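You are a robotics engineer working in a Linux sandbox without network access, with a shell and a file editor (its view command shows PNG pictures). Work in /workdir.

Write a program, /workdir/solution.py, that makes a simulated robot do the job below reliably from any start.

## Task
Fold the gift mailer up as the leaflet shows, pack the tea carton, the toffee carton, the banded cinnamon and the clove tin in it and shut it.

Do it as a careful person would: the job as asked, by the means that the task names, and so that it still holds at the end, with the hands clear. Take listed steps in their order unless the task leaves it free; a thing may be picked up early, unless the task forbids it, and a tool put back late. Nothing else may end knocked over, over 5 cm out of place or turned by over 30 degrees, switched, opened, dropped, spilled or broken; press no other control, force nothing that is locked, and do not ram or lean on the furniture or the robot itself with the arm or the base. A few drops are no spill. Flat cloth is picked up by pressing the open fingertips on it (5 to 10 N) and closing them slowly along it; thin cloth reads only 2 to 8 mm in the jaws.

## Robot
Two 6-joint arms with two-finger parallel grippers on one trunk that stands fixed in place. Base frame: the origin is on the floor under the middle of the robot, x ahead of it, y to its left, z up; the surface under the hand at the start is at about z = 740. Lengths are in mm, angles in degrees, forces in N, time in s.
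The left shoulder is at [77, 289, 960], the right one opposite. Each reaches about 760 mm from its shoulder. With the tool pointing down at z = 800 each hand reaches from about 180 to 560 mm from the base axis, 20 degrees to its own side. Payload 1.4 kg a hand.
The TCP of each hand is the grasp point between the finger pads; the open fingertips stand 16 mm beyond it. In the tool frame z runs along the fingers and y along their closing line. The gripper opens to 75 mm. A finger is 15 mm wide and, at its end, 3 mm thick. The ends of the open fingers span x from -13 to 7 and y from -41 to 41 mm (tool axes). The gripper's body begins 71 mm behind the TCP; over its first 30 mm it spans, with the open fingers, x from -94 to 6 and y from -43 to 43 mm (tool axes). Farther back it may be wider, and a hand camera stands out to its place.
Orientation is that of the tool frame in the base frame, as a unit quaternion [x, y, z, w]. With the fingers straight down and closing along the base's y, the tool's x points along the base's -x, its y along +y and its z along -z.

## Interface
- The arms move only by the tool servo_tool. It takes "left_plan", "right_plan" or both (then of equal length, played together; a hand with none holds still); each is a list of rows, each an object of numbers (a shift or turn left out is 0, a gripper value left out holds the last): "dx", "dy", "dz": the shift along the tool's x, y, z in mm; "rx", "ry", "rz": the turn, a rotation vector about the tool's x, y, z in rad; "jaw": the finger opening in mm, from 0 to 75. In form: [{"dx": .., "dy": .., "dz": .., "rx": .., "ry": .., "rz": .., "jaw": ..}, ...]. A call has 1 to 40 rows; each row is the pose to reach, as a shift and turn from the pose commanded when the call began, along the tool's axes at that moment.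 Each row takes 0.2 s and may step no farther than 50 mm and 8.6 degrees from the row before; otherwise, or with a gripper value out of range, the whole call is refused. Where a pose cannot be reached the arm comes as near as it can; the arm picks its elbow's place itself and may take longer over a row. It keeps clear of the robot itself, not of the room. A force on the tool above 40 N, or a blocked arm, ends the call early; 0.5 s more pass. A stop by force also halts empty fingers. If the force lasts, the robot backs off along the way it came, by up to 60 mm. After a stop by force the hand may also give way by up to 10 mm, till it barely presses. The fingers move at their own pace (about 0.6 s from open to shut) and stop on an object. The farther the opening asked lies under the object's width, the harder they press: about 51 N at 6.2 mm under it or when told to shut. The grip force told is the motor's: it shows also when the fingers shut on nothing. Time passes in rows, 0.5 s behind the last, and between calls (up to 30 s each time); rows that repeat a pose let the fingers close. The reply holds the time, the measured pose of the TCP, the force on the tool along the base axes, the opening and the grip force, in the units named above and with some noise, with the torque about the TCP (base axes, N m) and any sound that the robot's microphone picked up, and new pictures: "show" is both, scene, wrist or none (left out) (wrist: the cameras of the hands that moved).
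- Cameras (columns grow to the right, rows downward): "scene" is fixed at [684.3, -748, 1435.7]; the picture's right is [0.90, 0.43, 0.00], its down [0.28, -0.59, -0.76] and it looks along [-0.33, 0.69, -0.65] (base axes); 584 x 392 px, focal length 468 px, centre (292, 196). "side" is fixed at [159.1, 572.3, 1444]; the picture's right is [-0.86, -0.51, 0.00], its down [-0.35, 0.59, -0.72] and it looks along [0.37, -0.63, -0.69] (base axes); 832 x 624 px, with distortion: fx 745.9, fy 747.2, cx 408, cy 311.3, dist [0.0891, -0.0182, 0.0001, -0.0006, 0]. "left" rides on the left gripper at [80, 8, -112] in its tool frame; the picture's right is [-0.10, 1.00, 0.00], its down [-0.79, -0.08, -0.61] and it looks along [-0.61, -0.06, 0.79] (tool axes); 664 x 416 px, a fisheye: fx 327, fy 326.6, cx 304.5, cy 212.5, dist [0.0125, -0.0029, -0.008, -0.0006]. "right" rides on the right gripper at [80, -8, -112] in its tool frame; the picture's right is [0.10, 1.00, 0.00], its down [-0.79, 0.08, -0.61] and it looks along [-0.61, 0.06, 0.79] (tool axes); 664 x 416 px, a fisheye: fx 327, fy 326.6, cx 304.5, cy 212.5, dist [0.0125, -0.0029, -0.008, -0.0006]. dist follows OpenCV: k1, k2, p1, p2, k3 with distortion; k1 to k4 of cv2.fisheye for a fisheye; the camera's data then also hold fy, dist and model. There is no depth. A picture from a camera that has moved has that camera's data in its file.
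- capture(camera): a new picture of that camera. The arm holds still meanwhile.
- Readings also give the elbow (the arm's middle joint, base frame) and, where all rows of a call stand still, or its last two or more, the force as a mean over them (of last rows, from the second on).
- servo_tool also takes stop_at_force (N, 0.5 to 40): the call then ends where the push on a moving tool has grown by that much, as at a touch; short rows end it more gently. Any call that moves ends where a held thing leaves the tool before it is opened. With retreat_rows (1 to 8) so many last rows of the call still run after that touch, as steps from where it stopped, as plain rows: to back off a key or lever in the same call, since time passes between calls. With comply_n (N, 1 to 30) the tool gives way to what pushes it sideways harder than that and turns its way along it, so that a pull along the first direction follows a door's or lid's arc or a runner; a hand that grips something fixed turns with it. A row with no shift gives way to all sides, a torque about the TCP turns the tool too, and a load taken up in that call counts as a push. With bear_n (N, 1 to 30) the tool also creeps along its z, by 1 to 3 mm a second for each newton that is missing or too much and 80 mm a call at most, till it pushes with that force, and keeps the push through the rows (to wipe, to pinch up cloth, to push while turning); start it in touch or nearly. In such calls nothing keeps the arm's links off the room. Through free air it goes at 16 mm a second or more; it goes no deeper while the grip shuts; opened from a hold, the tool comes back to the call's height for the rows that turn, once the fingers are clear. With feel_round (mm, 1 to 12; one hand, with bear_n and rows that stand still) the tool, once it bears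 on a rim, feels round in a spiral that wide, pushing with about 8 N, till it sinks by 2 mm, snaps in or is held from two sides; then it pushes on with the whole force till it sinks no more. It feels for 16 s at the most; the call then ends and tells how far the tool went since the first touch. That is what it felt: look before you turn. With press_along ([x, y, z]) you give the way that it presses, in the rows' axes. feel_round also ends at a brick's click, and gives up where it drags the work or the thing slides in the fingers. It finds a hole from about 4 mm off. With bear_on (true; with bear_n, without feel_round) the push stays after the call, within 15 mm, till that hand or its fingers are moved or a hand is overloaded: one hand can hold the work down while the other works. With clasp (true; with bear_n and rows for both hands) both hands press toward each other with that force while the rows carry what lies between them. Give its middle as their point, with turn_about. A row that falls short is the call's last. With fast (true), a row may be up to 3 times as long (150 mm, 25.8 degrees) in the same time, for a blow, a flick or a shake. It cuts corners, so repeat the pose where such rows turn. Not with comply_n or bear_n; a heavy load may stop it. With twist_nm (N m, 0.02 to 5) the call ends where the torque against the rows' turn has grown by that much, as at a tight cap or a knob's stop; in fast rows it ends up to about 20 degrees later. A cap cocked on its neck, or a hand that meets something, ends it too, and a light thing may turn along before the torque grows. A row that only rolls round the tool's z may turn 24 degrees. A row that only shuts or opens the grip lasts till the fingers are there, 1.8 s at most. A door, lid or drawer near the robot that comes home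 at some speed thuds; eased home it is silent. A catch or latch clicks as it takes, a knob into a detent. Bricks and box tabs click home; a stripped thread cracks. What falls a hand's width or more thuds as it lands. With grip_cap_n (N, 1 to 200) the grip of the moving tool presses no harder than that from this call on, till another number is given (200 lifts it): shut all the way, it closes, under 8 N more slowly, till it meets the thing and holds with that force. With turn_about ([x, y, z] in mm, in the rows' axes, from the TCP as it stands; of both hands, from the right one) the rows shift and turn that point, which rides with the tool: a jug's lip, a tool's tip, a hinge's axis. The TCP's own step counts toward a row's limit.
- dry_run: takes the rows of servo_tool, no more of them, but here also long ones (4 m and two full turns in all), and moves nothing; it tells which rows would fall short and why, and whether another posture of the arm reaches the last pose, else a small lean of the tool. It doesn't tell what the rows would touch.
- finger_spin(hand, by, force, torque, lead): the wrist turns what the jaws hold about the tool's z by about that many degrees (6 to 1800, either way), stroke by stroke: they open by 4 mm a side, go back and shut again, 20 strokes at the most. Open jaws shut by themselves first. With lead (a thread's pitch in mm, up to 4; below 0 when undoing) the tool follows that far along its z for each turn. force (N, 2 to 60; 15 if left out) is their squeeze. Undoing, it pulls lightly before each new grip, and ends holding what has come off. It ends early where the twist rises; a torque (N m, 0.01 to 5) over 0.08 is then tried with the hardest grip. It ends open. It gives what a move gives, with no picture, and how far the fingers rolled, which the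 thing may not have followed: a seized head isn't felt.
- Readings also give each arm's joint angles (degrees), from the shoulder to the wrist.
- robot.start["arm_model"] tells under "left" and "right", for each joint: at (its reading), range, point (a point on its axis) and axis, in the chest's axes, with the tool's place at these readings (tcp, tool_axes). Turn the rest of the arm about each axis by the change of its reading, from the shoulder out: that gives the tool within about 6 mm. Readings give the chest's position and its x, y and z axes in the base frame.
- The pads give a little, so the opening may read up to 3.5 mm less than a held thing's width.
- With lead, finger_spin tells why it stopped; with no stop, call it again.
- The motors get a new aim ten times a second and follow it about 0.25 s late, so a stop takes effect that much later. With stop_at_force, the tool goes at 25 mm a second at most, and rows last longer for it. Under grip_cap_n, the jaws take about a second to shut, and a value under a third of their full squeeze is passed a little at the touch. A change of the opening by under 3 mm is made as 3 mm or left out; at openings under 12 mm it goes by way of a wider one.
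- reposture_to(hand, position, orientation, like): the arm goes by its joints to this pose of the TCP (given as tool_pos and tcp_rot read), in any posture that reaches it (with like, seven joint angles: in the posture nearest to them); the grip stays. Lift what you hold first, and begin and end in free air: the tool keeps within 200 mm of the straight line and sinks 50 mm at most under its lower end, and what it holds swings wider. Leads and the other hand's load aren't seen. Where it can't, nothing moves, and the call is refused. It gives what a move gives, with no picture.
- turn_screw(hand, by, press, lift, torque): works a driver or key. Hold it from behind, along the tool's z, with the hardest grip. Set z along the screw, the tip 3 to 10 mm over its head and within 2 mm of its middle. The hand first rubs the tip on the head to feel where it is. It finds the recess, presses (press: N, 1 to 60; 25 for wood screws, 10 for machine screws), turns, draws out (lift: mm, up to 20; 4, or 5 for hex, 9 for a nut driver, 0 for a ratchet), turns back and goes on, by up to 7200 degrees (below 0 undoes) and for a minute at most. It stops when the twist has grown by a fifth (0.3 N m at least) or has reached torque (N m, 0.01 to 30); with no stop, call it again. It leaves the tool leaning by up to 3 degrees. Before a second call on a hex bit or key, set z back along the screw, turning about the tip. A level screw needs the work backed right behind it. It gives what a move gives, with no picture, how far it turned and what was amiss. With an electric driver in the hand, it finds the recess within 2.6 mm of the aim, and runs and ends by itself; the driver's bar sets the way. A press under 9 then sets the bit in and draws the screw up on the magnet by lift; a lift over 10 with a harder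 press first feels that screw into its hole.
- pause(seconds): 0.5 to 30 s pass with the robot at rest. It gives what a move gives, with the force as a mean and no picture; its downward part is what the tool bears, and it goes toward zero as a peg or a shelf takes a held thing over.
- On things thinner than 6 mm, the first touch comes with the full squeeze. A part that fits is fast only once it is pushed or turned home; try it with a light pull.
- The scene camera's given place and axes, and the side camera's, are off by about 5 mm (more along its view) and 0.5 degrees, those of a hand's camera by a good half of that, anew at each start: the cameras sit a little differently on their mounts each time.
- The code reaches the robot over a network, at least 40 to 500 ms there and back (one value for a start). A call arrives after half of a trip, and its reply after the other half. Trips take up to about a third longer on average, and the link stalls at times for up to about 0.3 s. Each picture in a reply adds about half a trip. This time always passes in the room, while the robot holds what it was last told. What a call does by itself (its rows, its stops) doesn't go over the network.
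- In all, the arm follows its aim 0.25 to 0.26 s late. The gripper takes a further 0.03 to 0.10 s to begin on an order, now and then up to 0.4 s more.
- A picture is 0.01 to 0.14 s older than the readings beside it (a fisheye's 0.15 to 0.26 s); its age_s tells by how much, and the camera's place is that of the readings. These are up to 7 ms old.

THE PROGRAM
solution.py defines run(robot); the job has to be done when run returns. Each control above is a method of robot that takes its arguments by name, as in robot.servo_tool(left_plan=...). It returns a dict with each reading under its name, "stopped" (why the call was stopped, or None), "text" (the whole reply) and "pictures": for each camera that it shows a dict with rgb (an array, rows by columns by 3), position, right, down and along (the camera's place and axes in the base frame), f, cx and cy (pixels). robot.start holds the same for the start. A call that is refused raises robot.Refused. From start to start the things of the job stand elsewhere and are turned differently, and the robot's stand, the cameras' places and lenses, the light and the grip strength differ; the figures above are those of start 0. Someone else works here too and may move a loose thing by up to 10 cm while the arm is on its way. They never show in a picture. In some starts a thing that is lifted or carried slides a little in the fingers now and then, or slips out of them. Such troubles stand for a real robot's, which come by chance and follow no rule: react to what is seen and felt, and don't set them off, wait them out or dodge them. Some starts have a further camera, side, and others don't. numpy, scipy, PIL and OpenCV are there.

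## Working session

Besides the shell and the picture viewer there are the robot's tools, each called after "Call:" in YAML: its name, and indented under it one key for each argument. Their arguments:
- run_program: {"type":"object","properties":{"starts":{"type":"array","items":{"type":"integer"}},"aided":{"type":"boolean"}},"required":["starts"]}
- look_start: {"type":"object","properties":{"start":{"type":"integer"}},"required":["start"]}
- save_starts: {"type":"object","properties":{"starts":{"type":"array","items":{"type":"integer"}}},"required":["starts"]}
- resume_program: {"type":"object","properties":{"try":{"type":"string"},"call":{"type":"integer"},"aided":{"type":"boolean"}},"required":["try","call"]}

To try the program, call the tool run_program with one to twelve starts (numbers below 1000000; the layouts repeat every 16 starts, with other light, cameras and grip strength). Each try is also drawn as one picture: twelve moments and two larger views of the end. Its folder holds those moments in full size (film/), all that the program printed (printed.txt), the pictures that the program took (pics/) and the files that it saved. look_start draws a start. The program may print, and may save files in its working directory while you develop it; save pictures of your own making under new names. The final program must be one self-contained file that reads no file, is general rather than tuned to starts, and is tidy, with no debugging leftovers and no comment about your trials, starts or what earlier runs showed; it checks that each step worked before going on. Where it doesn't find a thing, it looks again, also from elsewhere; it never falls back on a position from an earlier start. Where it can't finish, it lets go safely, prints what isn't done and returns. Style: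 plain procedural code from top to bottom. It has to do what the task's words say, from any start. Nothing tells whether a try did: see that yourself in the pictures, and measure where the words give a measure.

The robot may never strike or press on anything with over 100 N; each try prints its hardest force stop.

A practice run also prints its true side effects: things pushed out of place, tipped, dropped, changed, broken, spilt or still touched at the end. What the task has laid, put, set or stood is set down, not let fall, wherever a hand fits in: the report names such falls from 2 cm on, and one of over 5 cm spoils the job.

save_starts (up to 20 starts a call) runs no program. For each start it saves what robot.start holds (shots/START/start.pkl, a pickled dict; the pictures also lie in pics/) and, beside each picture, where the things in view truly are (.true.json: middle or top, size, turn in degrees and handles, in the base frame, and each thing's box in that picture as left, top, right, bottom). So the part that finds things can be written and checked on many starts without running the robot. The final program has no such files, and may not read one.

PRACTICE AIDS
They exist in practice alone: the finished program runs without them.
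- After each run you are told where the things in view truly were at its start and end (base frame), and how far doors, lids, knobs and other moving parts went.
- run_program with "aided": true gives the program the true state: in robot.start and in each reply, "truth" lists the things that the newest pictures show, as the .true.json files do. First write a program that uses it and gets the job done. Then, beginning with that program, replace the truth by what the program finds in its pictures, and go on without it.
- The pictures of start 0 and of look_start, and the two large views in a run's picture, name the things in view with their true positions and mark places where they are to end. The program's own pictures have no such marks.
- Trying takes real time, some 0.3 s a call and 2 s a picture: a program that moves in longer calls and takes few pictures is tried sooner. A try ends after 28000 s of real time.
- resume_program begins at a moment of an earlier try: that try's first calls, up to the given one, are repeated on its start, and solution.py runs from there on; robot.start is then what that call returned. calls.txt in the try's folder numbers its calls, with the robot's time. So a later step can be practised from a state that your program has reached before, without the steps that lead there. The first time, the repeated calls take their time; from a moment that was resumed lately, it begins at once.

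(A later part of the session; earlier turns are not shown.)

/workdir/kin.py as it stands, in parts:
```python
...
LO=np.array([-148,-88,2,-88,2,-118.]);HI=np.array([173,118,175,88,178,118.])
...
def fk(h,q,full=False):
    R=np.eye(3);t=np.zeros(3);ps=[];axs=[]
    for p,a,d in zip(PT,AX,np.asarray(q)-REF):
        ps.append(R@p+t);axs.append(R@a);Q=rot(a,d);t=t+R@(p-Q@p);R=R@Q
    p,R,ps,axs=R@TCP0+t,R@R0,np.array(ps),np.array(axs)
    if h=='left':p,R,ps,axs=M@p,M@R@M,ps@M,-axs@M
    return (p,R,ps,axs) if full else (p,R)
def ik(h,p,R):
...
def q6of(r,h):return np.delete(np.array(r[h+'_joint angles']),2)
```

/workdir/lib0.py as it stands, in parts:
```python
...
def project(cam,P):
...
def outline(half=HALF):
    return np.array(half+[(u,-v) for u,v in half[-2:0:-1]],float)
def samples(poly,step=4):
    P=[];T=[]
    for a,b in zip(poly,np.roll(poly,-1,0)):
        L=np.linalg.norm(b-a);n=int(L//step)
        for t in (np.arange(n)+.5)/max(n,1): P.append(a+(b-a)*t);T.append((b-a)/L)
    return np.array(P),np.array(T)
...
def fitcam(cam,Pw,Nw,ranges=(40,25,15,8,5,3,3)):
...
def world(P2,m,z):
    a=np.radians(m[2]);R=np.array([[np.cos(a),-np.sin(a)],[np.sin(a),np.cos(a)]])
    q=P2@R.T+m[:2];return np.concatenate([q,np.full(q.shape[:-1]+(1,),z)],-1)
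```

```bash
cd /workdir
cat > solution.py <<'E'
import sys; sys.path.insert(0,'/workdir')
import numpy as np, pickle, os
from kin import *
def down(yaw, pitch=0., roll=0.):
    return Rot.from_euler('z', yaw, degrees=True) * Rot.from_euler('y', 180 - pitch, degrees=True) * Rot.from_euler('x', roll, degrees=True)

def run(robot):
    s = robot.start
    cmd = {h: (np.array(s[h + '_tool_pos']), Rot.from_quat(s[h + '_tcp_rot'])) for h in ('left', 'right')}
    log = []
    def move(h, p, R, jaw=None, show='none', step=30, hold=3, **kw):
        p0, R0 = cmd[h]; p=np.array(p,float)
        d = R0.inv().apply(np.array(p) - p0); rv = (R0.inv() * R).as_rotvec()
        n = int(max(np.linalg.norm(d) / step, np.degrees(np.linalg.norm(rv)) / 7)) + 1
        rows = [dict(zip(('dx', 'dy', 'dz', 'rx', 'ry', 'rz'), map(float, np.r_[d, rv] * (i + 1) / n))) for i in range(n)]
        rows += rows[-1:] * hold
        if jaw is not None:
            for r in rows: r['jaw'] = jaw
        qc,mg=ik(h,p,R.as_matrix())
        if mg<1: print('margin',p,qc); return
        r = robot.servo_tool(**{h + '_plan': rows}, show=show, **kw)
        cmd[h] = (p, R)
        log.append((h,qc,r))
        return r
    move('left',[300,200,950],down(-60,30))
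    move('right',[350,-130,880],down(0),jaw=0)
    move('left',[350,70,850],down(-90,45),show='wrist')
    move('right',[350,-130,880],down(0),jaw=75); move('left',[350,72,850],down(-90,45),show='wrist')
    move('right',[350,-130,880],down(-45),jaw=0); move('right',[350,-130,880],down(-88),jaw=0); move('left',[350,70,850],down(-90,45),show='wrist')
    move('right',[350,-130,880],down(-88),jaw=75); move('left',[350,72,850],down(-90,45),show='wrist')
    move('left',[300,200,950],down(-60,30))
    move('right',[350,-130,880],down(0),jaw=0)
    for R in (down(45),down(45,30),down(45,0,25)):
        move('right',[400,-100,800],R)
        for d in [(0,0,755),(0,0,725),(8,0,725),(0,8,725),(-8,0,725),(0,-8,725),(0,0,710),(0,0,760),(0,0,800)]: move('right',[400+d[0],-100+d[1],d[2]],R,step=8)
        move('right',[400,-100,755],R,step=8);move('right',[400,-100,725],R,step=8)
        for rv in np.r_[np.eye(3),-np.eye(3)]: move('right',[400,-100,725],Rot.from_rotvec(rv*.1)*R)
        move('right',[400,-100,800],R)
    pickle.dump(log, open('log.pkl', 'wb'))
E
```

```text
(no output)
```

Call:
run_program:
  starts: [0]

```text
start 0: the program ran to its end; ended at 146 s after 69 calls; force stops 1, the hardest at 40 N; side effects: none; picture: runs/004_start0/film.png
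truly, at the start (base frame, mm): gift mailer middle [407.0, -79.0, 741.0], turned -86.0 degrees; tea carton middle [349.0, 224.0, 750.0], turned -67.0 degrees; gift mailer inside top [411.0, -79.0, 743.0], turned -86.0 degrees; toffee carton middle [481.0, 204.0, 749.0], turned -55.0 degrees; banded cinnamon middle [443.0, -408.0, 749.0], turned 21.0 degrees; clove tin middle [331.0, -341.0, 749.0], turned -28.0 degrees; gift mailer left front ear middle [312.0, 40.0, 741.0], turned to -0.0 degrees (shut 90.0, open 0.0); gift mailer left wall top middle [396.0, 90.0, 741.0], turned to 0.0 degrees (shut 90.0, open 0.0); gift mailer left inner wall middle [394.0, 124.0, 741.0], turned to 0.0 degrees (shut 90.0, open 0.0); gift mailer left outer wall middle [398.0, 55.0, 741.0], turned to -0.0 degrees (shut 90.0, open 0.0); gift mailer right front ear middle [329.0, -210.0, 741.0], turned to -0.0 degrees (shut 90.0, open 0.0); gift mailer left back ear middle [485.0, 51.0, 741.0], turned to 0.0 degrees (shut 90.0, open 0.0); gift mailer right outer wall middle [416.0, -214.0, 741.0], turned to -0.0 degrees (shut 90.0, open 0.0); gift mailer right wall top middle [418.0, -249.0, 741.0], turned to 0.0 degrees (shut 90.0, open 0.0); gift mailer right inner wall middle [420.0, -283.0, 741.0], turned to 0.0 degrees (shut 90.0, open 0.0); gift mailer front wall middle [319.0, -85.0, 741.0], turned to 0.0 degrees (shut 90.0, open 0.0)
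truly, at the end (base frame, mm): gift mailer middle [416.0, -79.0, 741.0], turned -86.0 degrees; tea carton middle [349.0, 224.0, 750.0], turned -67.0 degrees; gift mailer inside top [420.0, -79.0, 743.0], turned -86.0 degrees; toffee carton middle [481.0, 204.0, 749.0], turned -55.0 degrees; banded cinnamon middle [443.0, -408.0, 749.0], turned 21.0 degrees; clove tin middle [331.0, -341.0, 749.0], turned -28.0 degrees; gift mailer front wall middle [328.0, -85.0, 742.0], turned to 0.1 degrees (shut 90.0, open 0.0); gift mailer back wall middle [504.0, -73.0, 741.0], turned to 0.0 degrees (shut 90.0, open 0.0); gift mailer right outer wall middle [425.0, -214.0, 742.0], turned to 0.0 degrees (shut 90.0, open 0.0); gift mailer right front ear middle [338.0, -210.0, 742.0], turned to 0.0 degrees (shut 90.0, open 0.0); gift mailer right back ear middle [511.0, -198.0, 742.0], turned to 0.0 degrees (shut 90.0, open 0.0); gift mailer right wall top middle [428.0, -248.0, 742.0], turned to -0.0 degrees (shut 90.0, open 0.0); gift mailer left outer wall middle [406.0, 56.0, 742.0], turned to 0.0 degrees (shut 90.0, open 0.0); gift mailer left front ear middle [321.0, 40.0, 742.0], turned to 0.0 degrees (shut 90.0, open 0.0); gift mailer left back ear middle [493.0, 52.0, 742.0], turned to 0.0 degrees (shut 90.0, open 0.0); gift mailer right inner wall middle [430.0, -283.0, 742.0], turned to -0.0 degrees (shut 90.0, open 0.0)
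truly, parts that move: gift mailer left front ear turns from 90 (shut) to 0 (open) degrees: -0 at the start, -0 to -0 on the way, 0 at the end; gift mailer left wall top turns from 90 (shut) to 0 (open) degrees: 0 at the start, 0 to 0 on the way, 0 at the end; gift mailer left inner wall turns from 90 (shut) to 0 (open) degrees: 0 at the start, 0 to 0 on the way, 0 at the end; gift mailer left outer wall turns from 90 (shut) to 0 (open) degrees: -0 at the start, -0 to -0 on the way, 0 at the end; gift mailer right front ear turns from 90 (shut) to 0 (open) degrees: -0 at the start, -0 to -0 on the way, 0 at the end; gift mailer left back ear turns from 90 (shut) to 0 (open) degrees: 0 at the start, 0 to 0 on the way, 0 at the end; gift mailer right outer wall turns from 90 (shut) to 0 (open) degrees: -0 at the start, -0 to 0.2 on the way, 0 at the end; gift mailer right wall top turns from 90 (shut) to 0 (open) degrees: 0 at the start, 0 to 0 on the way, -0 at the end
```

```bash
cd /workdir; cat > /tmp/k.py <<'E'
import sys;sys.path.insert(0,'/workdir')
from lib0 import *
from kin import *
import pickle,glob
np.set_printoptions(precision=2,suppress=True,linewidth=160)
log=pickle.load(open(sorted(glob.glob('runs/*'))[-1]+'/log.pkl','rb'))
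E=[];T=[];ims=[]
for h,qc,r in log:
    if h=='right':
        q=q6of(r,h);p,R,ps,ax=fk(h,q,True)
        J=np.c_[np.cross(ax,(p-ps)/1000),ax]
        T.append(J@np.r_[r[h+'_mean force'],r[h+'_moment']]);E.append(np.radians(q-qc))
    if 'left' in r['pictures']:
        cam=r['pictures']['left'];p=np.array(r['right_tool_pos']);R=Rot.from_quat(r['right_tcp_rot']).as_matrix()
        A,B=np.meshgrid(np.arange(-110,110,.4),np.arange(-200,40,.4))
        G=p+B[...,None]*R[:,2]+A[...,None]*(R[:,0] if len(ims)<2 else R[:,1])
        uv=project(cam,G).astype(np.float32);im=cv2.remap(cam['rgb'][...,::-1].copy(),uv[...,0],uv[...,1],cv2.INTER_CUBIC)
        im=(255*(im/255.)**.55).astype(np.uint8);g=im.copy()
        for a in range(-100,110,20):cv2.line(g,(int((a+110)/.4),0),(int((a+110)/.4),600),(0,0,255) if a==0 else(255,255,255))
        for b in range(-200,40,20):cv2.line(g,(0,int((b+200)/.4)),(600,int((b+200)/.4)),(0,0,255) if b==0 else(255,255,255))
        ims.append(cv2.addWeighted(g,.3,im,.7,0));print(cam['position'],R.T@(cam['position']-p))
E=np.array(E);T=np.array(T)
for i in range(6):
    k=np.polyfit(E[:,i],T[:,i],1);print(i,k,np.std(np.polyval(k,E[:,i])-T[:,i]).round(3),np.degrees(np.ptp(E[:,i])).round(1))
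cv2.imwrite('/tmp/g.png',np.vstack([np.hstack(ims[:2]),np.hstack(ims[2:])]))
E
python3 /tmp/k.py
```

```text
[353.6 208.7 874.6] [-12.11 341.11  11.63]
[353.9 208.5 874.8] [-11.27 341.33  12.49]
[354.3 206.9 874.5] [335.62  20.58   2.22]
[355.  207.9 874.5] [337.29  19.61   2.92]
0 [51.36 -0.05] 0.367 1.5
1 [ 5.19 -0.85] 2.164 10.3
2 [76.95  0.9 ] 1.24 3.9
3 [4.56 0.06] 1.143 8.1
4 [0.44 0.01] 0.176 2.7
5 [5.24 0.  ] 0.085 1.8
```

View /tmp/g.png

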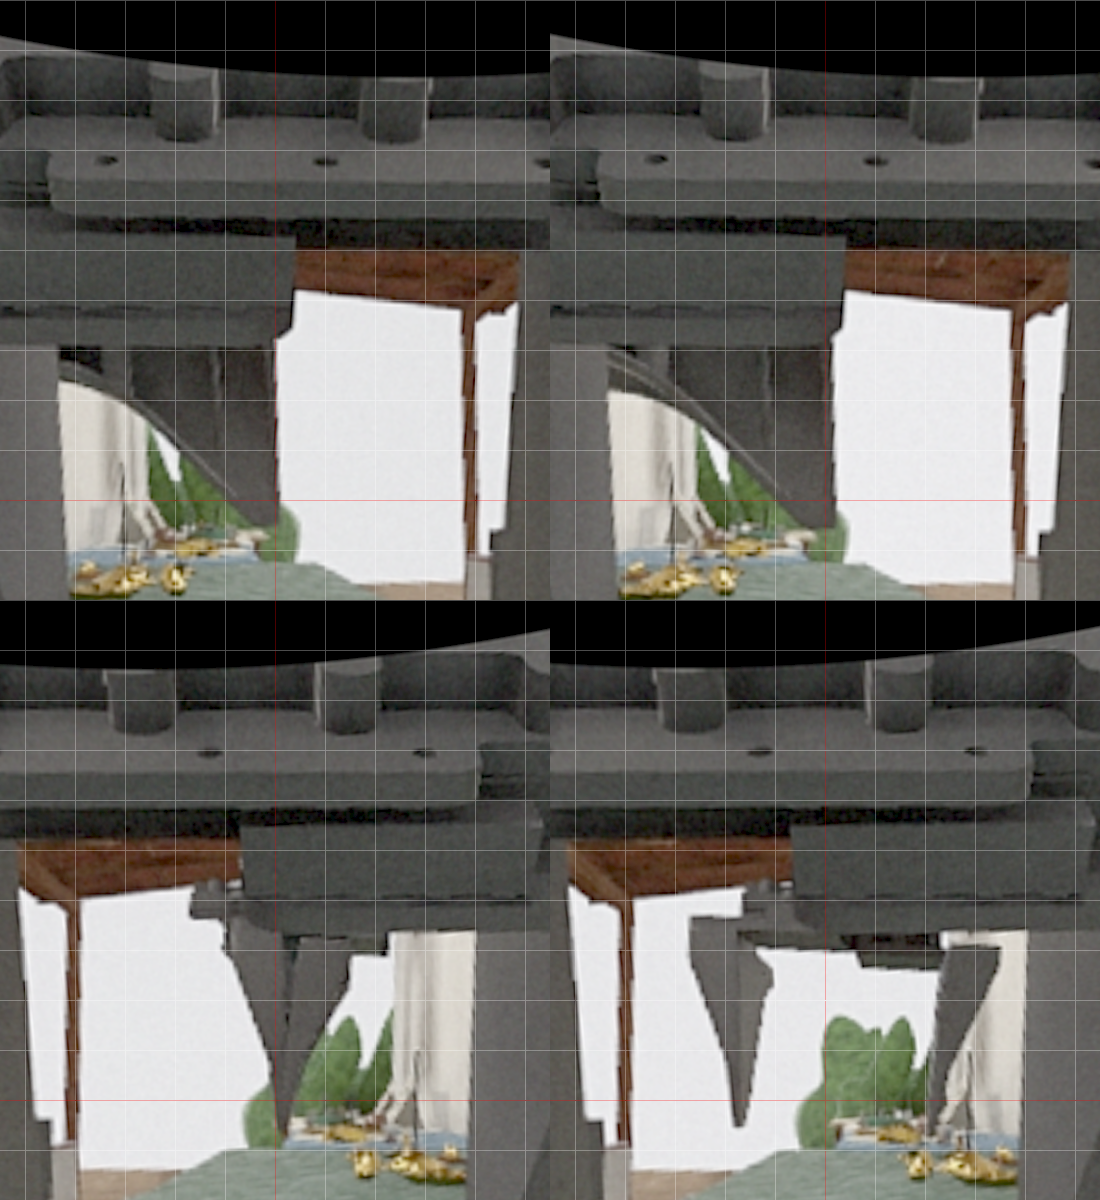

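```bash
cd /workdir; cat > /tmp/k.py <<'E'
import sys;sys.path.insert(0,'/workdir')
from lib0 import *
from kin import *
import pickle,glob
np.set_printoptions(precision=2,suppress=True,linewidth=160)
log=pickle.load(open(sorted(glob.glob('runs/*'))[-1]+'/log.pkl','rb'))
E=[];T=[];ims=[]
for i,(h,qc,r) in enumerate(log):
    if r['stopped']:print(i,r['stopped'],fk(h,qc)[0],qc,r['right_force']);break
    if h=='right':
        q=q6of(r,h);p,R,ps,ax=fk(h,q,True)
        J=np.c_[np.cross(ax,(p-ps)/1000),ax]
        T.append(J@np.r_[r[h+'_mean force'],r[h+'_moment']]);E.append(np.radians(q-qc))
        if i>12:print(fk(h,qc)[0].round(),p.round(1),np.degrees(E[-1]).round(1),T[-1],np.round(r[h+'_mean force'],1),r[h+'_moment'])
E=np.array(E);T=np.array(T)
for i in range(6):
    k=np.polyfit(E[:,i],T[:,i],1);print(i,k,np.std(np.polyval(k,E[:,i])-T[:,i]).round(3),np.degrees(np.ptp(E[:,i])).round(1))
E
python3 /tmp/k.py
```

```text
[ 400. -100.  755.] [402.9 -99.3 762.8] [-0.2 -1.  -0.3  0.6 -0.1  0.3] [-0.16 -0.91 -0.42  0.14  0.04  0.  ] [ 0.3 -0.2  2.5] [0.0, 0.08, -0.02]
[ 400. -100.  725.] [402.7 -99.5 757.1] [-0.2 -4.  -0.8  4.4 -0.1  0.3] [-0.17 -3.79  0.4   2.37  0.07  0.1 ] [-6.7 -4.3 14. ] [0.15, -0.06, -0.03]
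[ 408. -100.  725.] [ 404.2 -101.1  756.8] [ 0.  -3.7 -0.9  5.7 -0.1  0.7] [ 0.14 -3.69  0.48  2.45 -0.03  0.18] [-7.2 -3.6 13.8] [0.1, -0.09, -0.07]
[400. -92. 725.] [402.5 -98.3 756.9] [-0.7 -3.2 -1.9  6.2  0.5 -0.5] [-0.61 -4.86 -2.35  0.53  0.3  -0.07] [ 1.5 -0.9 12.7] [0.02, 0.14, -0.01]
[ 392. -100.  725.] [402.  -98.9 757.1] [-0.4 -3.3 -2.5  4.8  0.6 -0.2] [-0.27 -6.16 -4.3  -0.63  0.22 -0.15] [ 5.   2.  13.8] [0.01, 0.16, 0.05]
[ 400. -108.  725.] [ 403.7 -101.5  757.1] [ 0.7 -3.8 -1.5  4.3  0.6  0.9] [ 0.71 -4.56 -1.13  1.39 -0.04  0.16] [-4.1 -0.2 14. ] [-0.1, -0.08, -0.05]
[ 400. -100.  710.] [ 403.2 -100.1  755.9] [-0.  -5.4 -1.7  7.2  0.6  0.1] [ 0.01 -6.15 -0.73  2.61  0.14  0.09] [-6.7 -3.8 20.2] [0.11, -0.08, -0.01]
[ 400. -100.  760.] [ 402.9 -100.3  759.6] [-0.   0.6 -1.   0.5  0.6 -0. ] [-0.06 -1.14 -2.05 -1.28  0.06 -0.  ] [4.9 2.8 0.2] [-0.06, 0.04, -0.06]
[ 400. -100.  800.] [ 397.5 -103.7  789.7] [-0.   1.4  0.3 -0.4  0.6 -0. ] [-0.06  1.12  0.63 -0.1   0.06  0.01] [-0.3 -0.3 -3. ] [-0.03, -0.09, -0.01]
[ 400. -100.  755.] [403.6 -99.6 762.6] [-0.  -0.8 -0.6  0.8  0.5 -0. ] [ 0.08 -0.65  0.03  0.42  0.06  0.04] [-1.1 -0.3  2.5] [-0.1, 0.01, -0.02]
[ 400. -100.  725.] [404.  -99.6 757.2] [-0.  -3.9 -1.   4.4  0.6  0.1] [-0.14 -4.32 -0.75  1.6   0.16  0.07] [-3.9 -2.5 13.7] [0.05, -0.05, -0.04]
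[ 400. -100.  725.] [ 404.8 -101.4  757.4] [ 0.2 -3.5 -2.1  5.7  1.8  0.3] [ 0.32 -6.08 -4.   -0.33  0.06  0.04] [ 3.4  2.9 14.5] [-0.29, 0.16, -0.02]
[ 400. -100.  725.] [404.9 -99.2 756.6] [-0.3 -4.1 -0.4  3.3 -0.2 -0.2] [-0.46 -3.71  0.09  2.21  0.14  0.04] [-5.  -4.3 13. ] [0.12, -0.04, 0.01]
[ 400. -100.  725.] [404.2 -98.6 757.2] [-0.2 -3.3 -2.2  5.4  0.2  0.9] [-0.19 -6.13 -4.12 -0.49  0.12  0.02] [ 4.3  2.3 13.8] [0.06, 0.15, -0.1]
[ 400. -100.  725.] [403.8 -98.4 757.1] [-0.  -4.  -0.7  3.8  0.1 -0.4] [-0.12 -4.   -0.32  1.88  0.19 -0.06] [-4.6 -3.2 13.2] [0.2, -0.05, 0.07]
[ 400. -100.  725.] [403.4 -99.7 757. ] [ 0.4 -3.2 -2.6  6.4  1.6  0.3] [ 0.78 -6.07 -3.78 -0.16  0.12 -0.02] [ 1.8  3.4 15. ] [-0.23, 0.19, -0.02]
[ 400. -100.  725.] [404.1 -99.7 757.1] [ 0.5 -4.2 -0.5  3.8  1.6 -0.6] [ 0.31 -3.68  0.34  2.29  0.15 -0.04] [-6.7 -3.3 13.6] [-0.08, -0.1, 0.1]
[ 400. -100.  800.] [ 396.6 -103.3  790.9] [-0.   0.8  1.  -0.9  0.4  0.3] [-0.02  1.39  1.17  0.26 -0.    0.09] [-1.8 -0.9 -3. ] [-0.01, -0.09, -0.06]
[ 400. -100.  800.] [ 397.7 -100.2  794.6] [ 0.3  1.  -0.4  0.5  0.4  0.3] [ 0.24 -0.07 -1.74 -1.11 -0.03 -0.01] [ 4.8  3.7 -2.2] [-0.1, 0.07, -0.04]
[ 400. -100.  755.] [403.2 -97.2 763. ] [ 0.3 -1.1 -0.5  0.9  0.4  0.3] [ 0.15 -1.94 -1.15 -0.25 -0.08  0.08] [-0.4  0.4  5.7] [-0.13, 0.14, -0.06]
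33 stopped in row 6 (right hand): the force on the tool passed its limit at 40 N (the readings are from after the stop); the commanded pose is now the measured one [ 400. -100.  725.] [ 28.62  37.56 124.04 -10.58  81.89 -14.28] [0.3, 0.9, 0.3]
0 [48.58  0.01] 0.166 1.4
1 [62.04 -0.34] 1.331 6.8
2 [80.74  0.09] 1.027 3.9
3 [10.87  0.08] 1.187 8.1
4 [2.31 0.06] 0.095 2.7
5 [4.12 0.03] 0.094 1.6
```

```bash
cd /workdir
cat > dev.py <<'E'
import numpy as np, pickle, cv2, time
from kin import *
from lib0 import project, moved, fitcam, samples, outline, world
from scipy.spatial.transform import Slerp
np.set_printoptions(precision=1,suppress=True,linewidth=200)
KP=np.radians([80,80,80,10,10,10.])
BAND=np.array([.3,.85,.5,.55,.35,.45])
TIP=np.array([-1.5,0,16.])
Z=np.array([0,0,1.])
A={};G={}
LOG=open('log.txt','w')
def say(*a): print(*a,file=LOG,flush=True)
def unit(v): v=np.asarray(v,float);return v/np.linalg.norm(v)
def aim(z,x):
    z=unit(z);x=unit(x-z*np.dot(x,z));return np.c_[x,np.cross(z,x),z]
def begin(robot,state=None):
    G['robot']=robot;s=robot.start;G['truth']={}
    for h in('left','right'):
        q=q6of(s,h);A[h]=dict(q=q,qc=q.copy(),qd=q.copy(),s=np.zeros(6),dq=np.zeros(6),jaw=75.,F=np.zeros(3),mount=np.zeros(3))
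    if state:
        st=pickle.load(open(state,'rb'));A.update(st[0]);G.update(st[1])
    take(s)
def save(name):
    pickle.dump((A,{k:v for k,v in G.items() if k not in('robot','r')}),open(name+'.pkl','wb'));say('SAVED',name,G.get('n'))
def take(r):
    G['r']=r
    for t in r.get('truth',[]):G['truth'][t['name'].replace('gift mailer ','')]=t
    if 'left_tool_pos' in r:
        for h in A:
            a=A[h];q=q6of(r,h);p,R,ps,ax=fk(h,q,True)
            a['q']=q
def jac(h,q,pt):
    p,R,ps,ax=fk(h,q,True);return np.cross(ax,p+R@pt-ps)
def pose(h,pt=TIP):
    p,R=fk(h,A[h]['q']+A[h]['dq']);return p+R@pt,R
def force(h,pt=TIP):
    a=A[h];J=jac(h,a['q'],pt)/1000;w=1/(BAND*KP)
    return np.linalg.lstsq(J*w[:,None],(a['qc']-a['q'])*KP*w,rcond=None)[0]
def send(qs,jaws={},**kw):
    n=max(map(len,qs.values()))
    for i in range(0,n,40):
        plans={}
        for h,Q in qs.items():
            Q=(list(Q)+[Q[-1]]*n)[i:min(n,i+40)];p0,R0=fk(h,A[h]['qc']);rows=[]
            for q in Q:
                p,R=fk(h,q);rows.append(dict(zip(('dx','dy','dz','rx','ry','rz'),map(float,np.r_[R0.T@(p-p0),Rot.from_matrix(R0.T@R).as_rotvec()]))))
                if h in jaws:rows[-1]['jaw']=float(jaws[h]);A[h]['jaw']=jaws[h]
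            plans[h+'_plan']=rows;A[h]['qc']=Q[-1]
        r=G['robot'].servo_tool(**plans,**kw);take(r);G['n']=G.get('n',0)+1
        if r['stopped'] or 'short' in r['text']:
            say('STOP',r['stopped'],r['text'][-300:])
            for h in qs:A[h]['qc']=A[h]['q'].copy()
            break
    return r
def plan(h,way,pt=TIP,step=25):
    a=A[h];out=[]
    for w in way:
        p1,R1=np.asarray(w[0],float),w[1];F1=np.asarray(w[2],float) if len(w)>2 else np.zeros(3)
        p0,R0=fk(h,a['qd']+a['dq']);p0=p0+R0@pt;F0=a['F'];rv=Rot.from_matrix(R0.T@R1).as_rotvec()
        n=int(max(np.linalg.norm(p1-p0)/step,np.degrees(np.linalg.norm(rv))/5,np.linalg.norm(F1-F0)/2))+1
        for t in np.arange(1,n+1)/n:
            R=R0@Rot.from_rotvec(rv*t).as_matrix();q,mg=ik(h,p0+(p1-p0)*t-R@pt,R);q=q-a['dq']
            if mg<1:raise Exception(f'unreachable {h} {p1} {q} {mg}')
            a['s']=np.clip(a['s']+(q-a['qd'])/.1,-1,1);a['qd']=q;a['F']=F0+(F1-F0)*t
            out.append(np.clip(q+a['s']*BAND+jac(h,q,pt)@a['F']/1000/KP,LO+.5,HI-.5))
    return out
def go(h,*way,pt=TIP,step=25,jaw=None,hold=1,**kw):
    Q=plan(h,way,pt,step);return send({h:Q+Q[-1:]*hold},{} if jaw is None else {h:jaw},**kw)
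def shot(cam):
    r=G['robot'].capture(camera=cam);take(r);G['n']=G.get('n',0)+1;return r['pictures'][cam]
def mailer():
    t=G['truth']['gift mailer'];return np.array([*t['centre'][:2],t['yaw']+90.])
def frame():
    m=mailer();a=np.radians(m[2]);return np.array([m[0],m[1],740.]),np.array([np.cos(a),np.sin(a),0]),np.array([-np.sin(a),np.cos(a),0])
def angles():
    T=G['truth'];m=T['gift mailer']
    return str(m['centre'])+str(m['yaw'])+f" t{m['tilt']} "+' '.join(f"{''.join(w[0] for w in k.split())}={t['now']:.0f}" for k,t in sorted(T.items()) if 'now' in t and abs(t['now'])>.7)
HALF=[(286.3,0),(286.3,66),(283.5,77),(275,85),(264,87.8),(229.5,87.8),(229.5,92),(222.5,95),(204,146),(171,146),(152,135.4),(135,120.3),(124.4,104.4),(120,94),(117,101),(115.6,128),(102,152),(62,152),(58.2,152),(58.2,166),(54,166),(51,233.7),(-51,233.7),(-54,166),(-58.2,166),(-58.2,152),(-62,152),(-102,152),(-115.6,128),(-117,101),(-119.2,100),(-119.2,10),(-116,9),(-110,0)]
def calib(h,sel=None):
    cam=shot(h);m=mailer();P,T=samples(outline(HALF));N=np.c_[T[:,1],-T[:,0]]
    if sel is not None:k=sel(P);P,N=P[k],N[k]
    Pw=world(P,m,742.8);Nw=world(P+N,m,742.8)-Pw
    x,n,e=fitcam(cam,Pw,Nw);p,R=fk(h,A[h]['q']);dR=Rot.from_rotvec(x[3:]).as_matrix()
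    pt=dR@(p-cam['position'])+cam['position']+x[:3]+dR@R@A[h]['mount']
    A[h]['dq']=ik(h,pt,dR@R)[0]-A[h]['q'];say('calib',h,n,round(e,2),pt-p,A[h]['dq'])
E
cat > /tmp/t.py <<'E'
import sys;sys.path.insert(0,'/workdir')
from lib0 import *
import pickle
np.set_printoptions(precision=1,suppress=True,linewidth=160)
for h in('left','right'):
  ims=[];
  for s in range(16):
    st=pickle.load(open(f'shots/{s}/start.pkl','rb'));cam=st['pictures'][h]
    p=np.array(st[h+'_tool_pos']);R=Rot.from_quat(st[h+'_tcp_rot']).as_matrix()
    o=[]
    for sg in(-1,1):
        uv=project(cam,p+R@[4,sg*39,16]);c=np.int32(uv)
        im=cv2.resize(cam['rgb'][c[1]-20:c[1]+20,c[0]-20:c[0]+20,::-1],None,fx=3,fy=3,interpolation=cv2.INTER_CUBIC);im=(255*(im/255.)**.6).astype(np.uint8)
        cv2.circle(im,np.int32((uv-c+20.5)*3),2,(0,0,255),-1);o.append(im)
    ims.append(np.vstack(o))
    if s<3:print(h,R.T@(cam['position']-p),R.T@cam['along']*100,uv)
  cv2.imwrite(f'/tmp/{h}.png',np.hstack(ims))
cv2.imwrite('/tmp/g.png',np.vstack([cv2.imread('/tmp/left.png'),cv2.imread('/tmp/right.png')]))
E
python3 /tmp/t.py
```

```text
left [  80.6    6.  -112.2] [-61.   -5.9  79. ] [391.8 167.3]
left [  78.3    7.8 -112. ] [-61.   -5.9  79.1] [388.6 163.6]
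left [  79.6    9.2 -112.4] [-60.8  -6.   79.1] [385.3 166.2]
right [  80.2   -9.1 -110.2] [-61.    6.1  79. ] [390.6 183.1]
right [  79.2   -7.9 -110.3] [-60.9   6.2  79.1] [388.1 181.2]
right [  79.7   -7.3 -110.6] [-60.9   6.   79.1] [387.1 181.8]
```

View /tmp/g.png

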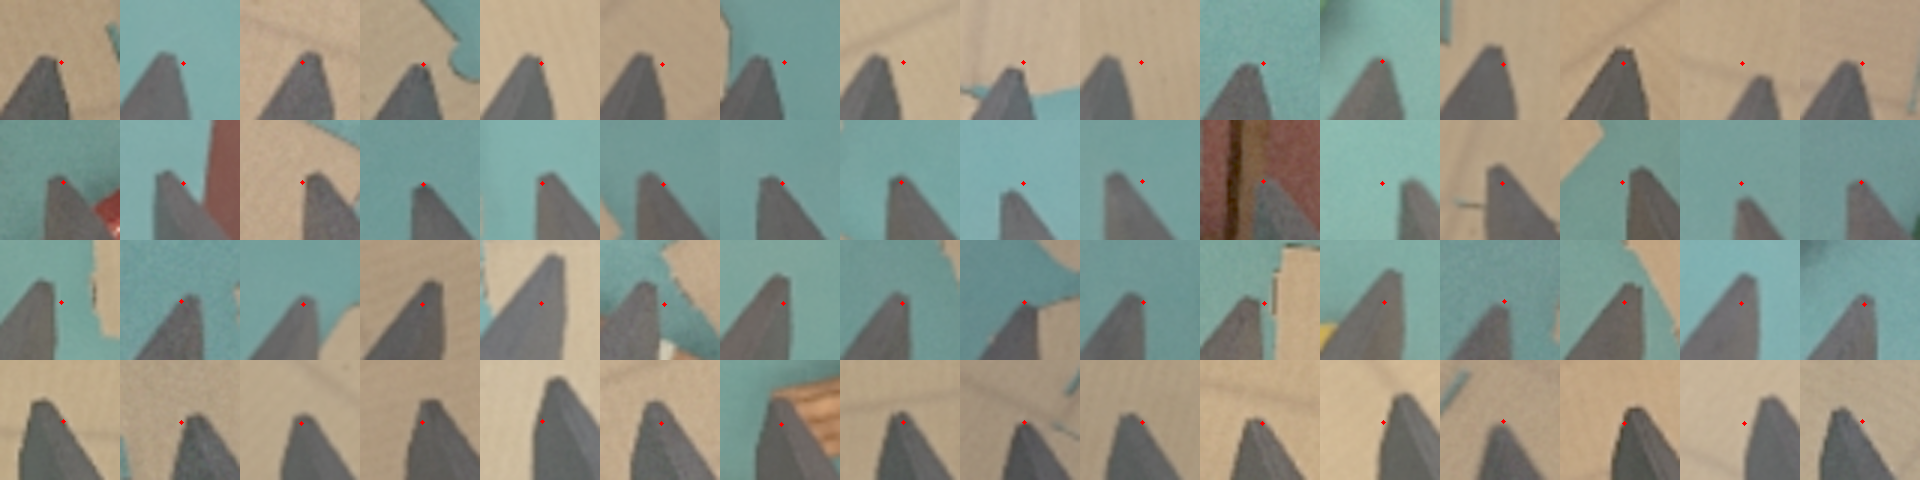

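```bash
cd /workdir; cat >> dev.py <<'E'
from scipy.ndimage import map_coordinates
from scipy.optimize import least_squares
def apex(rgb,uv):
    c=np.int32(uv);g=rgb[c[1]-24:c[1]+26,c[0]-24:c[0]+25].max(2).astype(float)
    dark=np.percentile(g[-8:],20);light=np.percentile(g[:12],50)
    a=np.clip((light-g)/(light-dark+1e-6)*1.6-.3,0,1)
    n,lab=cv2.connectedComponents((a>.5).astype(np.uint8));k=np.bincount(lab[-1],minlength=n)[1:].argmax()+1
    a*=cv2.dilate((lab==k).astype(np.uint8),np.ones((3,3)));w=a.sum(1)
    y=np.interp(30,np.cumsum(w)+1e-6*np.arange(len(w)),np.arange(len(w))+.5)
    wt=np.clip(y-(np.arange(len(w))-.5),0,1)[:,None]*a
    yy,xx=np.indices(a.shape)
    return np.array([(wt*xx).sum(),(wt*yy).sum()])/wt.sum()+c-24
def mount(h,cam,r):
    p=np.array(r[h+'_tool_pos']);R=Rot.from_quat(r[h+'_tcp_rot']).as_matrix()
    T=np.array([[5.,-38.9,15],[5,38.9,15]]);uv=np.array([apex(cam['rgb'],project(cam,p+R@t)) for t in T])
    s=least_squares(lambda d:np.r_[(project(cam,p+(T+d)@R.T)-uv).ravel(),d/20],np.zeros(3))
    return s.x,uv,s.fun[:4]
E
cat > /tmp/t.py <<'E'
import sys;sys.path.insert(0,'/workdir')
from dev import *
for h in('left','right'):
  D=[]
  for s in range(16):
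    st=pickle.load(open(f'/workdir/shots/{s}/start.pkl','rb'));cam=st['pictures'][h]
    d,uv,e=mount(h,cam,st);D.append(d)
    if s<8:print(h,s,d,uv.ravel(),e)
  print(np.median(D,0),np.std(D,0))
E
(cd /tmp; python3 /tmp/t.py)
cat > solution.py <<'E'
import sys; sys.path.insert(0,'/workdir')
from dev import *
def run(robot):
    begin(robot);o,u,v=frame()
    Y=np.array([0,1.,0]);X=np.array([1.,0,0])
    for h,sg in(('left',1),('right',-1)):
        go(h,([380,-80+sg*130,900],aim(-Z,-X)),hold=3)
        A[h]['mount']=mount(h,shot(h),G['r0'] if 0 else dict(zip((h+'_tool_pos',h+'_tcp_rot'),(fk(h,A[h]['q'])[0],Rot.from_matrix(fk(h,A[h]['q'])[1]).as_quat()))))[0];say(A[h]['mount'])
        calib(h)
    RL=aim(-Z-.35*v-.1*u,v)
    go('left',(o+30*u+40*v+40*Z,RL),jaw=0,hold=3);calib('left')
    go('left',(o+30*u+40*v+3*Z,RL),step=10);say(pose('left')[0]-o,force('left'))
    go('left',(o+30*u+40*v+3*Z,RL,-12*Z));say(pose('left')[0]-o,force('left'))
    RR=aim(-Z+.2*u+.2*v,-v)
    go('right',(o-130*u-40*v+30*Z,RR),jaw=0,hold=3);calib('right');save('/workdir/s0')
    def rep(tag):
        p=pose('right')[0]-o;f=force('right');say(tag,np.array([p@u,p@v,p[2]]),np.array([f@u,f@v,f[2]]),angles())
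    go('right',(o-130*u-40*v+0*Z,RR),step=10);rep('dn')
    go('right',(o-130*u-40*v+0*Z,RR,-2*Z),step=10);rep('dn')
    go('right',(o-122*u-40*v+0*Z,RR,-1.5*Z+2*u),step=3);rep('in')
    go('right',(o-122*u-40*v+0*Z,RR,-1*Z+5*u),step=3);rep('in')
    for a in (0,3,6,10,15,20,25,30,40,50):
        d=-u*np.cos(np.radians(a))+Z*np.sin(np.radians(a));n=np.cross(v,-d)*-1
        go('right',(o-56.5*u+65*d-40*v,RR,-d*5*max(0,1-a/50)+.5*Z),step=3);rep(a)
    shot('right');shot('left')
E
```

```text
left 0 [  5.7   1.4 -10. ] [219.7 181.6 401.2 166.3] [ 0.  -0.1 -0.   0.1]
left 1 [ 13.2   3.3 -13.2] [214.4 176.4 404.9 139.1] [ -1.2 -10.8   0.5  10.6]
left 2 [ 0.5  2.  -1.1] [220.9 179.  390.4 165.6] [ 0.   0.4 -0.  -0.4]
left 3 [-0.7 -0.3 -1.8] [221.  180.6 391.  166.3] [-0.  -0.1  0.   0.1]
left 4 [ 2.6 -0.  -4.1] [217.1 182.2 389.8 167.4] [ 0.  -0.1 -0.   0.1]
left 5 [ 1.2 -2.6 -1. ] [218.3 180.7 387.2 166.4] [ 0.   0.1 -0.  -0.1]
left 6 [ 2.  -2.7 -3.6] [216.  183.5 387.6 169.7] [ 0.   0.2 -0.  -0.2]
left 7 [ 3.5 -1.9 -6. ] [216.7 182.2 391.9 168.4] [ 0.1  0.5 -0.  -0.5]
[ 2.  -0.6 -2.5] [3.9 2.3 4.3]
right 0 [ 0.7 -3.4  2.2] [215.5 164.2 383.9 177.9] [-0. -0.  0.  0.]
right 1 [ 0.6  1.7 -1.4] [221.6 167.3 393.3 180.9] [ 0.  -0.5 -0.1  0.5]
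right 2 [-0.3  0.2  0.4] [218.9 167.7 388.1 180.9] [ 0.  -0.4 -0.   0.4]
right 3 [1.6 1.2 1.9] [224.2 161.3 393.4 175.8] [ 0.  -0.1 -0.   0.1]
right 4 [5.2 1.5 2.7] [222.7 158.8 392.4 173.6] [-0.   0.3  0.  -0.3]
right 5 [ 3.6 -2.7 -2.2] [213.3 164.1 387.2 178.5] [ 0.   0.1  0.  -0.1]
right 6 [ 2.2 -1.   1.8] [219.8 162.4 389.  177.3] [-0.   0.3  0.  -0.3]
right 7 [-0.1 -0.8  0.3] [219.6 169.6 388.9 183.2] [ 0.  -0.1 -0.   0.1]
[ 0.7 -0.2  0.1] [2.6 1.6 2.3]
```

Call:
run_program:
  starts: [0]
  aided: true

```text
start 0: the program ran to its end; ended at 43 s after 28 calls; force stops 0; side effects: gift is still touched; picture: runs/005_start0/film.png
truly, at the start (base frame, mm): gift mailer middle [407.0, -79.0, 741.0], turned -86.0 degrees; tea carton middle [349.0, 224.0, 750.0], turned -67.0 degrees; gift mailer inside top [411.0, -79.0, 743.0], turned -86.0 degrees; toffee carton middle [481.0, 204.0, 749.0], turned -55.0 degrees; banded cinnamon middle [443.0, -408.0, 749.0], turned 21.0 degrees; clove tin middle [331.0, -341.0, 749.0], turned -28.0 degrees; gift mailer left front ear middle [312.0, 40.0, 741.0], turned to -0.0 degrees (shut 90.0, open 0.0); gift mailer left wall top middle [396.0, 90.0, 741.0], turned to 0.0 degrees (shut 90.0, open 0.0); gift mailer left inner wall middle [394.0, 124.0, 741.0], turned to 0.0 degrees (shut 90.0, open 0.0); gift mailer left outer wall middle [398.0, 55.0, 741.0], turned to -0.0 degrees (shut 90.0, open 0.0); gift mailer right front ear middle [329.0, -210.0, 741.0], turned to -0.0 degrees (shut 90.0, open 0.0); gift mailer left back ear middle [485.0, 51.0, 741.0], turned to 0.0 degrees (shut 90.0, open 0.0); gift mailer right outer wall middle [416.0, -214.0, 741.0], turned to -0.0 degrees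 (shut 90.0, open 0.0); gift mailer right wall top middle [418.0, -249.0, 741.0], turned to 0.0 degrees (shut 90.0, open 0.0); gift mailer right inner wall middle [420.0, -283.0, 741.0], turned to 0.0 degrees (shut 90.0, open 0.0); gift mailer front wall middle [319.0, -85.0, 741.0], turned to 0.0 degrees (shut 90.0, open 0.0)
truly, at the end (base frame, mm): gift mailer middle [407.0, -79.0, 741.0], turned -86.0 degrees; tea carton middle [349.0, 224.0, 750.0], turned -67.0 degrees; gift mailer inside top [411.0, -79.0, 743.0], turned -86.0 degrees; toffee carton middle [481.0, 204.0, 749.0], turned -55.0 degrees; banded cinnamon middle [443.0, -408.0, 749.0], turned 21.0 degrees; clove tin middle [331.0, -341.0, 749.0], turned -28.0 degrees; gift mailer back wall middle [495.0, -74.0, 741.0], turned to 0.0 degrees (shut 90.0, open 0.0); gift mailer left outer wall middle [398.0, 55.0, 741.0], turned to 0.0 degrees (shut 90.0, open 0.0); gift mailer left back ear middle [485.0, 51.0, 741.0], turned to 0.0 degrees (shut 90.0, open 0.0); gift mailer front wall middle [319.0, -85.0, 742.0], turned to -0.0 degrees (shut 90.0, open 0.0); gift mailer left wall top middle [396.0, 90.0, 742.0], turned to -0.0 degrees (shut 90.0, open 0.0); gift mailer right front ear middle [329.0, -210.0, 742.0], turned to -0.0 degrees (shut 90.0, open 0.0); gift mailer left front ear middle [312.0, 40.0, 741.0], turned to 0.0 degrees (shut 90.0, open 0.0); gift mailer lid middle [581.0, -68.0, 742.0], turned to -0.0 degrees (shut 90.0, open 0.0); gift mailer left lid wing middle [574.0, 47.0, 741.0], turned to 0.0 degrees (shut 90.0, open 0.0); gift mailer left inner wall middle [394.0, 124.0, 742.0], turned to -0.0 degrees (shut 90.0, open 0.0)
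truly, parts that move: gift mailer left front ear turns from 90 (shut) to 0 (open) degrees: -0 at the start, -0 to -0 on the way, 0 at the end; gift mailer left wall top turns from 90 (shut) to 0 (open) degrees: 0 at the start, 0 to 0 on the way, -0 at the end; gift mailer left inner wall turns from 90 (shut) to 0 (open) degrees: 0 at the start, 0 to 0 on the way, -0 at the end; gift mailer left outer wall turns from 90 (shut) to 0 (open) degrees: -0 at the start, -0 to -0 on the way, 0 at the end; gift mailer right front ear turns from 90 (shut) to 0 (open) degrees: -0 at the start, -0 to -0 on the way, -0 at the end; gift mailer left back ear turns from 90 (shut) to 0 (open) degrees: 0 at the start, 0 to 0 on the way, 0 at the end; gift mailer right outer wall turns from 90 (shut) to 0 (open) degrees: -0 at the start, -0 to -0 on the way, 0 at the end; gift mailer right wall top turns from 90 (shut) to 0 (open) degrees: 0 at the start, 0 to 0 on the way, 0 at the end
```

```bash
cd /workdir; cat > last.sh <<'E'
d=$(ls -d /workdir/runs/* | tail -1); echo $d; cat $d/log.txt | cut -c1-220 | tail -${1:-80}
E
chmod +x last.sh; ./last.sh
```

```text
/workdir/runs/005_start0
[ 0.4 -1.3 -2.8]
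calib left 326 0.17 [ 0.8  2.7 -0.9] [ 0.1  0.3 -0.3  0.2  0.7 -1.9]
[ 0.6 -3.3  2.2]
calib right 351 0.15 [ 0.5 -1.4  1.1] [ 0.1  1.1 -1.7  1.8  0.7  0.1]
calib left 152 0.33 [ 2.8  7.1 -2.1] [-0.5 -0.3  1.  -0.1  0.4 -2.7]
[26.4 42.4  7.3] [ 0.4 -0.9 -4.1]
[25.7 44.3  4. ] [  0.1  -1.  -15. ]
calib right 16 0.4 [ 11.5 -19.4 -24.4] [-5.7  5.6  1.1 -4.7 -2.8 -8.8]
SAVED /workdir/s0 12
dn [-131.8  -39.8   -0.9] [0.5 0.1 0.3] [407.0, -79.0, 741.0]-86.0 t0 
dn [-132.6  -40.7   -2.7] [ 0.  -0.   0.1] [407.0, -79.0, 741.0]-86.0 t0 
in [-116.8  -40.2   -0.4] [ 1.1  0.1 -1.8] [407.0, -79.0, 741.0]-86.0 t0 
in [-95.3 -33.5   6.7] [ 1.3  0.  -1.8] [407.0, -79.0, 741.0]-86.0 t0 
0 [-91.  -33.2   8.7] [ 0.7  0.1 -0.1] [407.0, -79.0, 741.0]-86.0 t0 
3 [-86.6 -30.2  16.9] [-1.4 -0.4  3.2] [407.0, -79.0, 741.0]-86.0 t0 
6 [-88.7 -31.4  19.6] [-1.2 -0.2  2.6] [407.0, -79.0, 741.0]-86.0 t0 
10 [-90.4 -31.9  23.2] [-1.8 -0.4  3.1] [407.0, -79.0, 741.0]-86.0 t0 
15 [-95.1 -35.8  26.2] [-1.4  0.1  2.8] [407.0, -79.0, 741.0]-86.0 t0 
20 [-98.  -36.4  29.4] [-1.9 -0.1  3.5] [407.0, -79.0, 741.0]-86.0 t0 
25 [-101.   -38.4   32.4] [-1.7 -0.   4. ] [407.0, -79.0, 741.0]-86.0 t0 
30 [-100.9  -39.    36.5] [-1.6  0.2  2.7] [407.0, -79.0, 741.0]-86.0 t0 
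40 [-100.7  -40.2   44.4] [-1.4  0.3  2.4] [407.0, -79.0, 741.0]-86.0 t0 
50 [-96.4 -40.6  51.4] [-2.2 -0.   4.7] [407.0, -79.0, 741.0]-86.0 t0 
```

```bash
cd /workdir; python3 - <<'E'
s=open('solution.py').read()
s=s.replace("go('right',(o-130*u-40*v+30*Z,RR),jaw=0,hold=3);calib('right');save","go('right',(o-100*u-40*v+130*Z,RR),jaw=0,hold=3);calib('right');go('right',(o-130*u-40*v+30*Z,RR));save")
open('solution.py','w').write(s)
E
```

```text
(no output)
```

Call:
run_program:
  starts: [0]
  aided: true

```text
start 0: the program ran to its end; ended at 45 s after 29 calls; force stops 0; side effects: gift is still touched; picture: runs/006_start0/film.png
truly, at the start (base frame, mm): gift mailer middle [407.0, -79.0, 741.0], turned -86.0 degrees; tea carton middle [349.0, 224.0, 750.0], turned -67.0 degrees; gift mailer inside top [411.0, -79.0, 743.0], turned -86.0 degrees; toffee carton middle [481.0, 204.0, 749.0], turned -55.0 degrees; banded cinnamon middle [443.0, -408.0, 749.0], turned 21.0 degrees; clove tin middle [331.0, -341.0, 749.0], turned -28.0 degrees; gift mailer left front ear middle [312.0, 40.0, 741.0], turned to -0.0 degrees (shut 90.0, open 0.0); gift mailer left wall top middle [396.0, 90.0, 741.0], turned to 0.0 degrees (shut 90.0, open 0.0); gift mailer left inner wall middle [394.0, 124.0, 741.0], turned to 0.0 degrees (shut 90.0, open 0.0); gift mailer left outer wall middle [398.0, 55.0, 741.0], turned to -0.0 degrees (shut 90.0, open 0.0); gift mailer right front ear middle [329.0, -210.0, 741.0], turned to -0.0 degrees (shut 90.0, open 0.0); gift mailer left back ear middle [485.0, 51.0, 741.0], turned to 0.0 degrees (shut 90.0, open 0.0); gift mailer right outer wall middle [416.0, -214.0, 741.0], turned to -0.0 degrees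 (shut 90.0, open 0.0); gift mailer right wall top middle [418.0, -249.0, 741.0], turned to 0.0 degrees (shut 90.0, open 0.0); gift mailer right inner wall middle [420.0, -283.0, 741.0], turned to 0.0 degrees (shut 90.0, open 0.0); gift mailer front wall middle [319.0, -85.0, 741.0], turned to 0.0 degrees (shut 90.0, open 0.0)
truly, at the end (base frame, mm): gift mailer middle [408.0, -80.0, 741.0], turned -86.0 degrees; tea carton middle [349.0, 224.0, 750.0], turned -67.0 degrees; gift mailer inside top [412.0, -79.0, 743.0], turned -86.0 degrees; toffee carton middle [481.0, 204.0, 749.0], turned -55.0 degrees; banded cinnamon middle [443.0, -408.0, 749.0], turned 21.0 degrees; clove tin middle [331.0, -341.0, 749.0], turned -28.0 degrees; gift mailer back wall middle [496.0, -73.0, 741.0], turned to 0.0 degrees (shut 90.0, open 0.0); gift mailer front wall middle [321.0, -86.0, 742.0], turned to 1.1 degrees (shut 90.0, open 0.0); gift mailer left outer wall middle [398.0, 55.0, 742.0], turned to 0.0 degrees (shut 90.0, open 0.0); gift mailer left back ear middle [485.0, 52.0, 742.0], turned to 0.0 degrees (shut 90.0, open 0.0); gift mailer right front ear middle [331.0, -211.0, 742.0], turned to 0.0 degrees (shut 90.0, open 0.0); gift mailer left wall top middle [395.0, 90.0, 742.0], turned to -0.0 degrees (shut 90.0, open 0.0); gift mailer left front ear middle [312.0, 39.0, 742.0], turned to 0.0 degrees (shut 90.0, open 0.0); gift mailer lid middle [582.0, -66.0, 742.0], turned to -0.0 degrees (shut 90.0, open 0.0); gift mailer right outer wall middle [419.0, -214.0, 742.0], turned to 0.0 degrees (shut 90.0, open 0.0); gift mailer left lid wing middle [574.0, 49.0, 742.0], turned to 0.0 degrees (shut 90.0, open 0.0)
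truly, parts that move: gift mailer left front ear turns from 90 (shut) to 0 (open) degrees: -0 at the start, -0 to -0 on the way, 0 at the end; gift mailer left wall top turns from 90 (shut) to 0 (open) degrees: 0 at the start, 0 to 0 on the way, -0 at the end; gift mailer left inner wall turns from 90 (shut) to 0 (open) degrees: 0 at the start, 0 to 0 on the way, -0 at the end; gift mailer left outer wall turns from 90 (shut) to 0 (open) degrees: -0 at the start, -0 to -0 on the way, 0 at the end; gift mailer right front ear turns from 90 (shut) to 0 (open) degrees: -0 at the start, -0 to -0 on the way, 0 at the end; gift mailer left back ear turns from 90 (shut) to 0 (open) degrees: 0 at the start, 0 to 0 on the way, 0 at the end; gift mailer right outer wall turns from 90 (shut) to 0 (open) degrees: -0 at the start, -0 to -0 on the way, 0 at the end; gift mailer right wall top turns from 90 (shut) to 0 (open) degrees: 0 at the start, 0 to 0 on the way, 0 at the end
```

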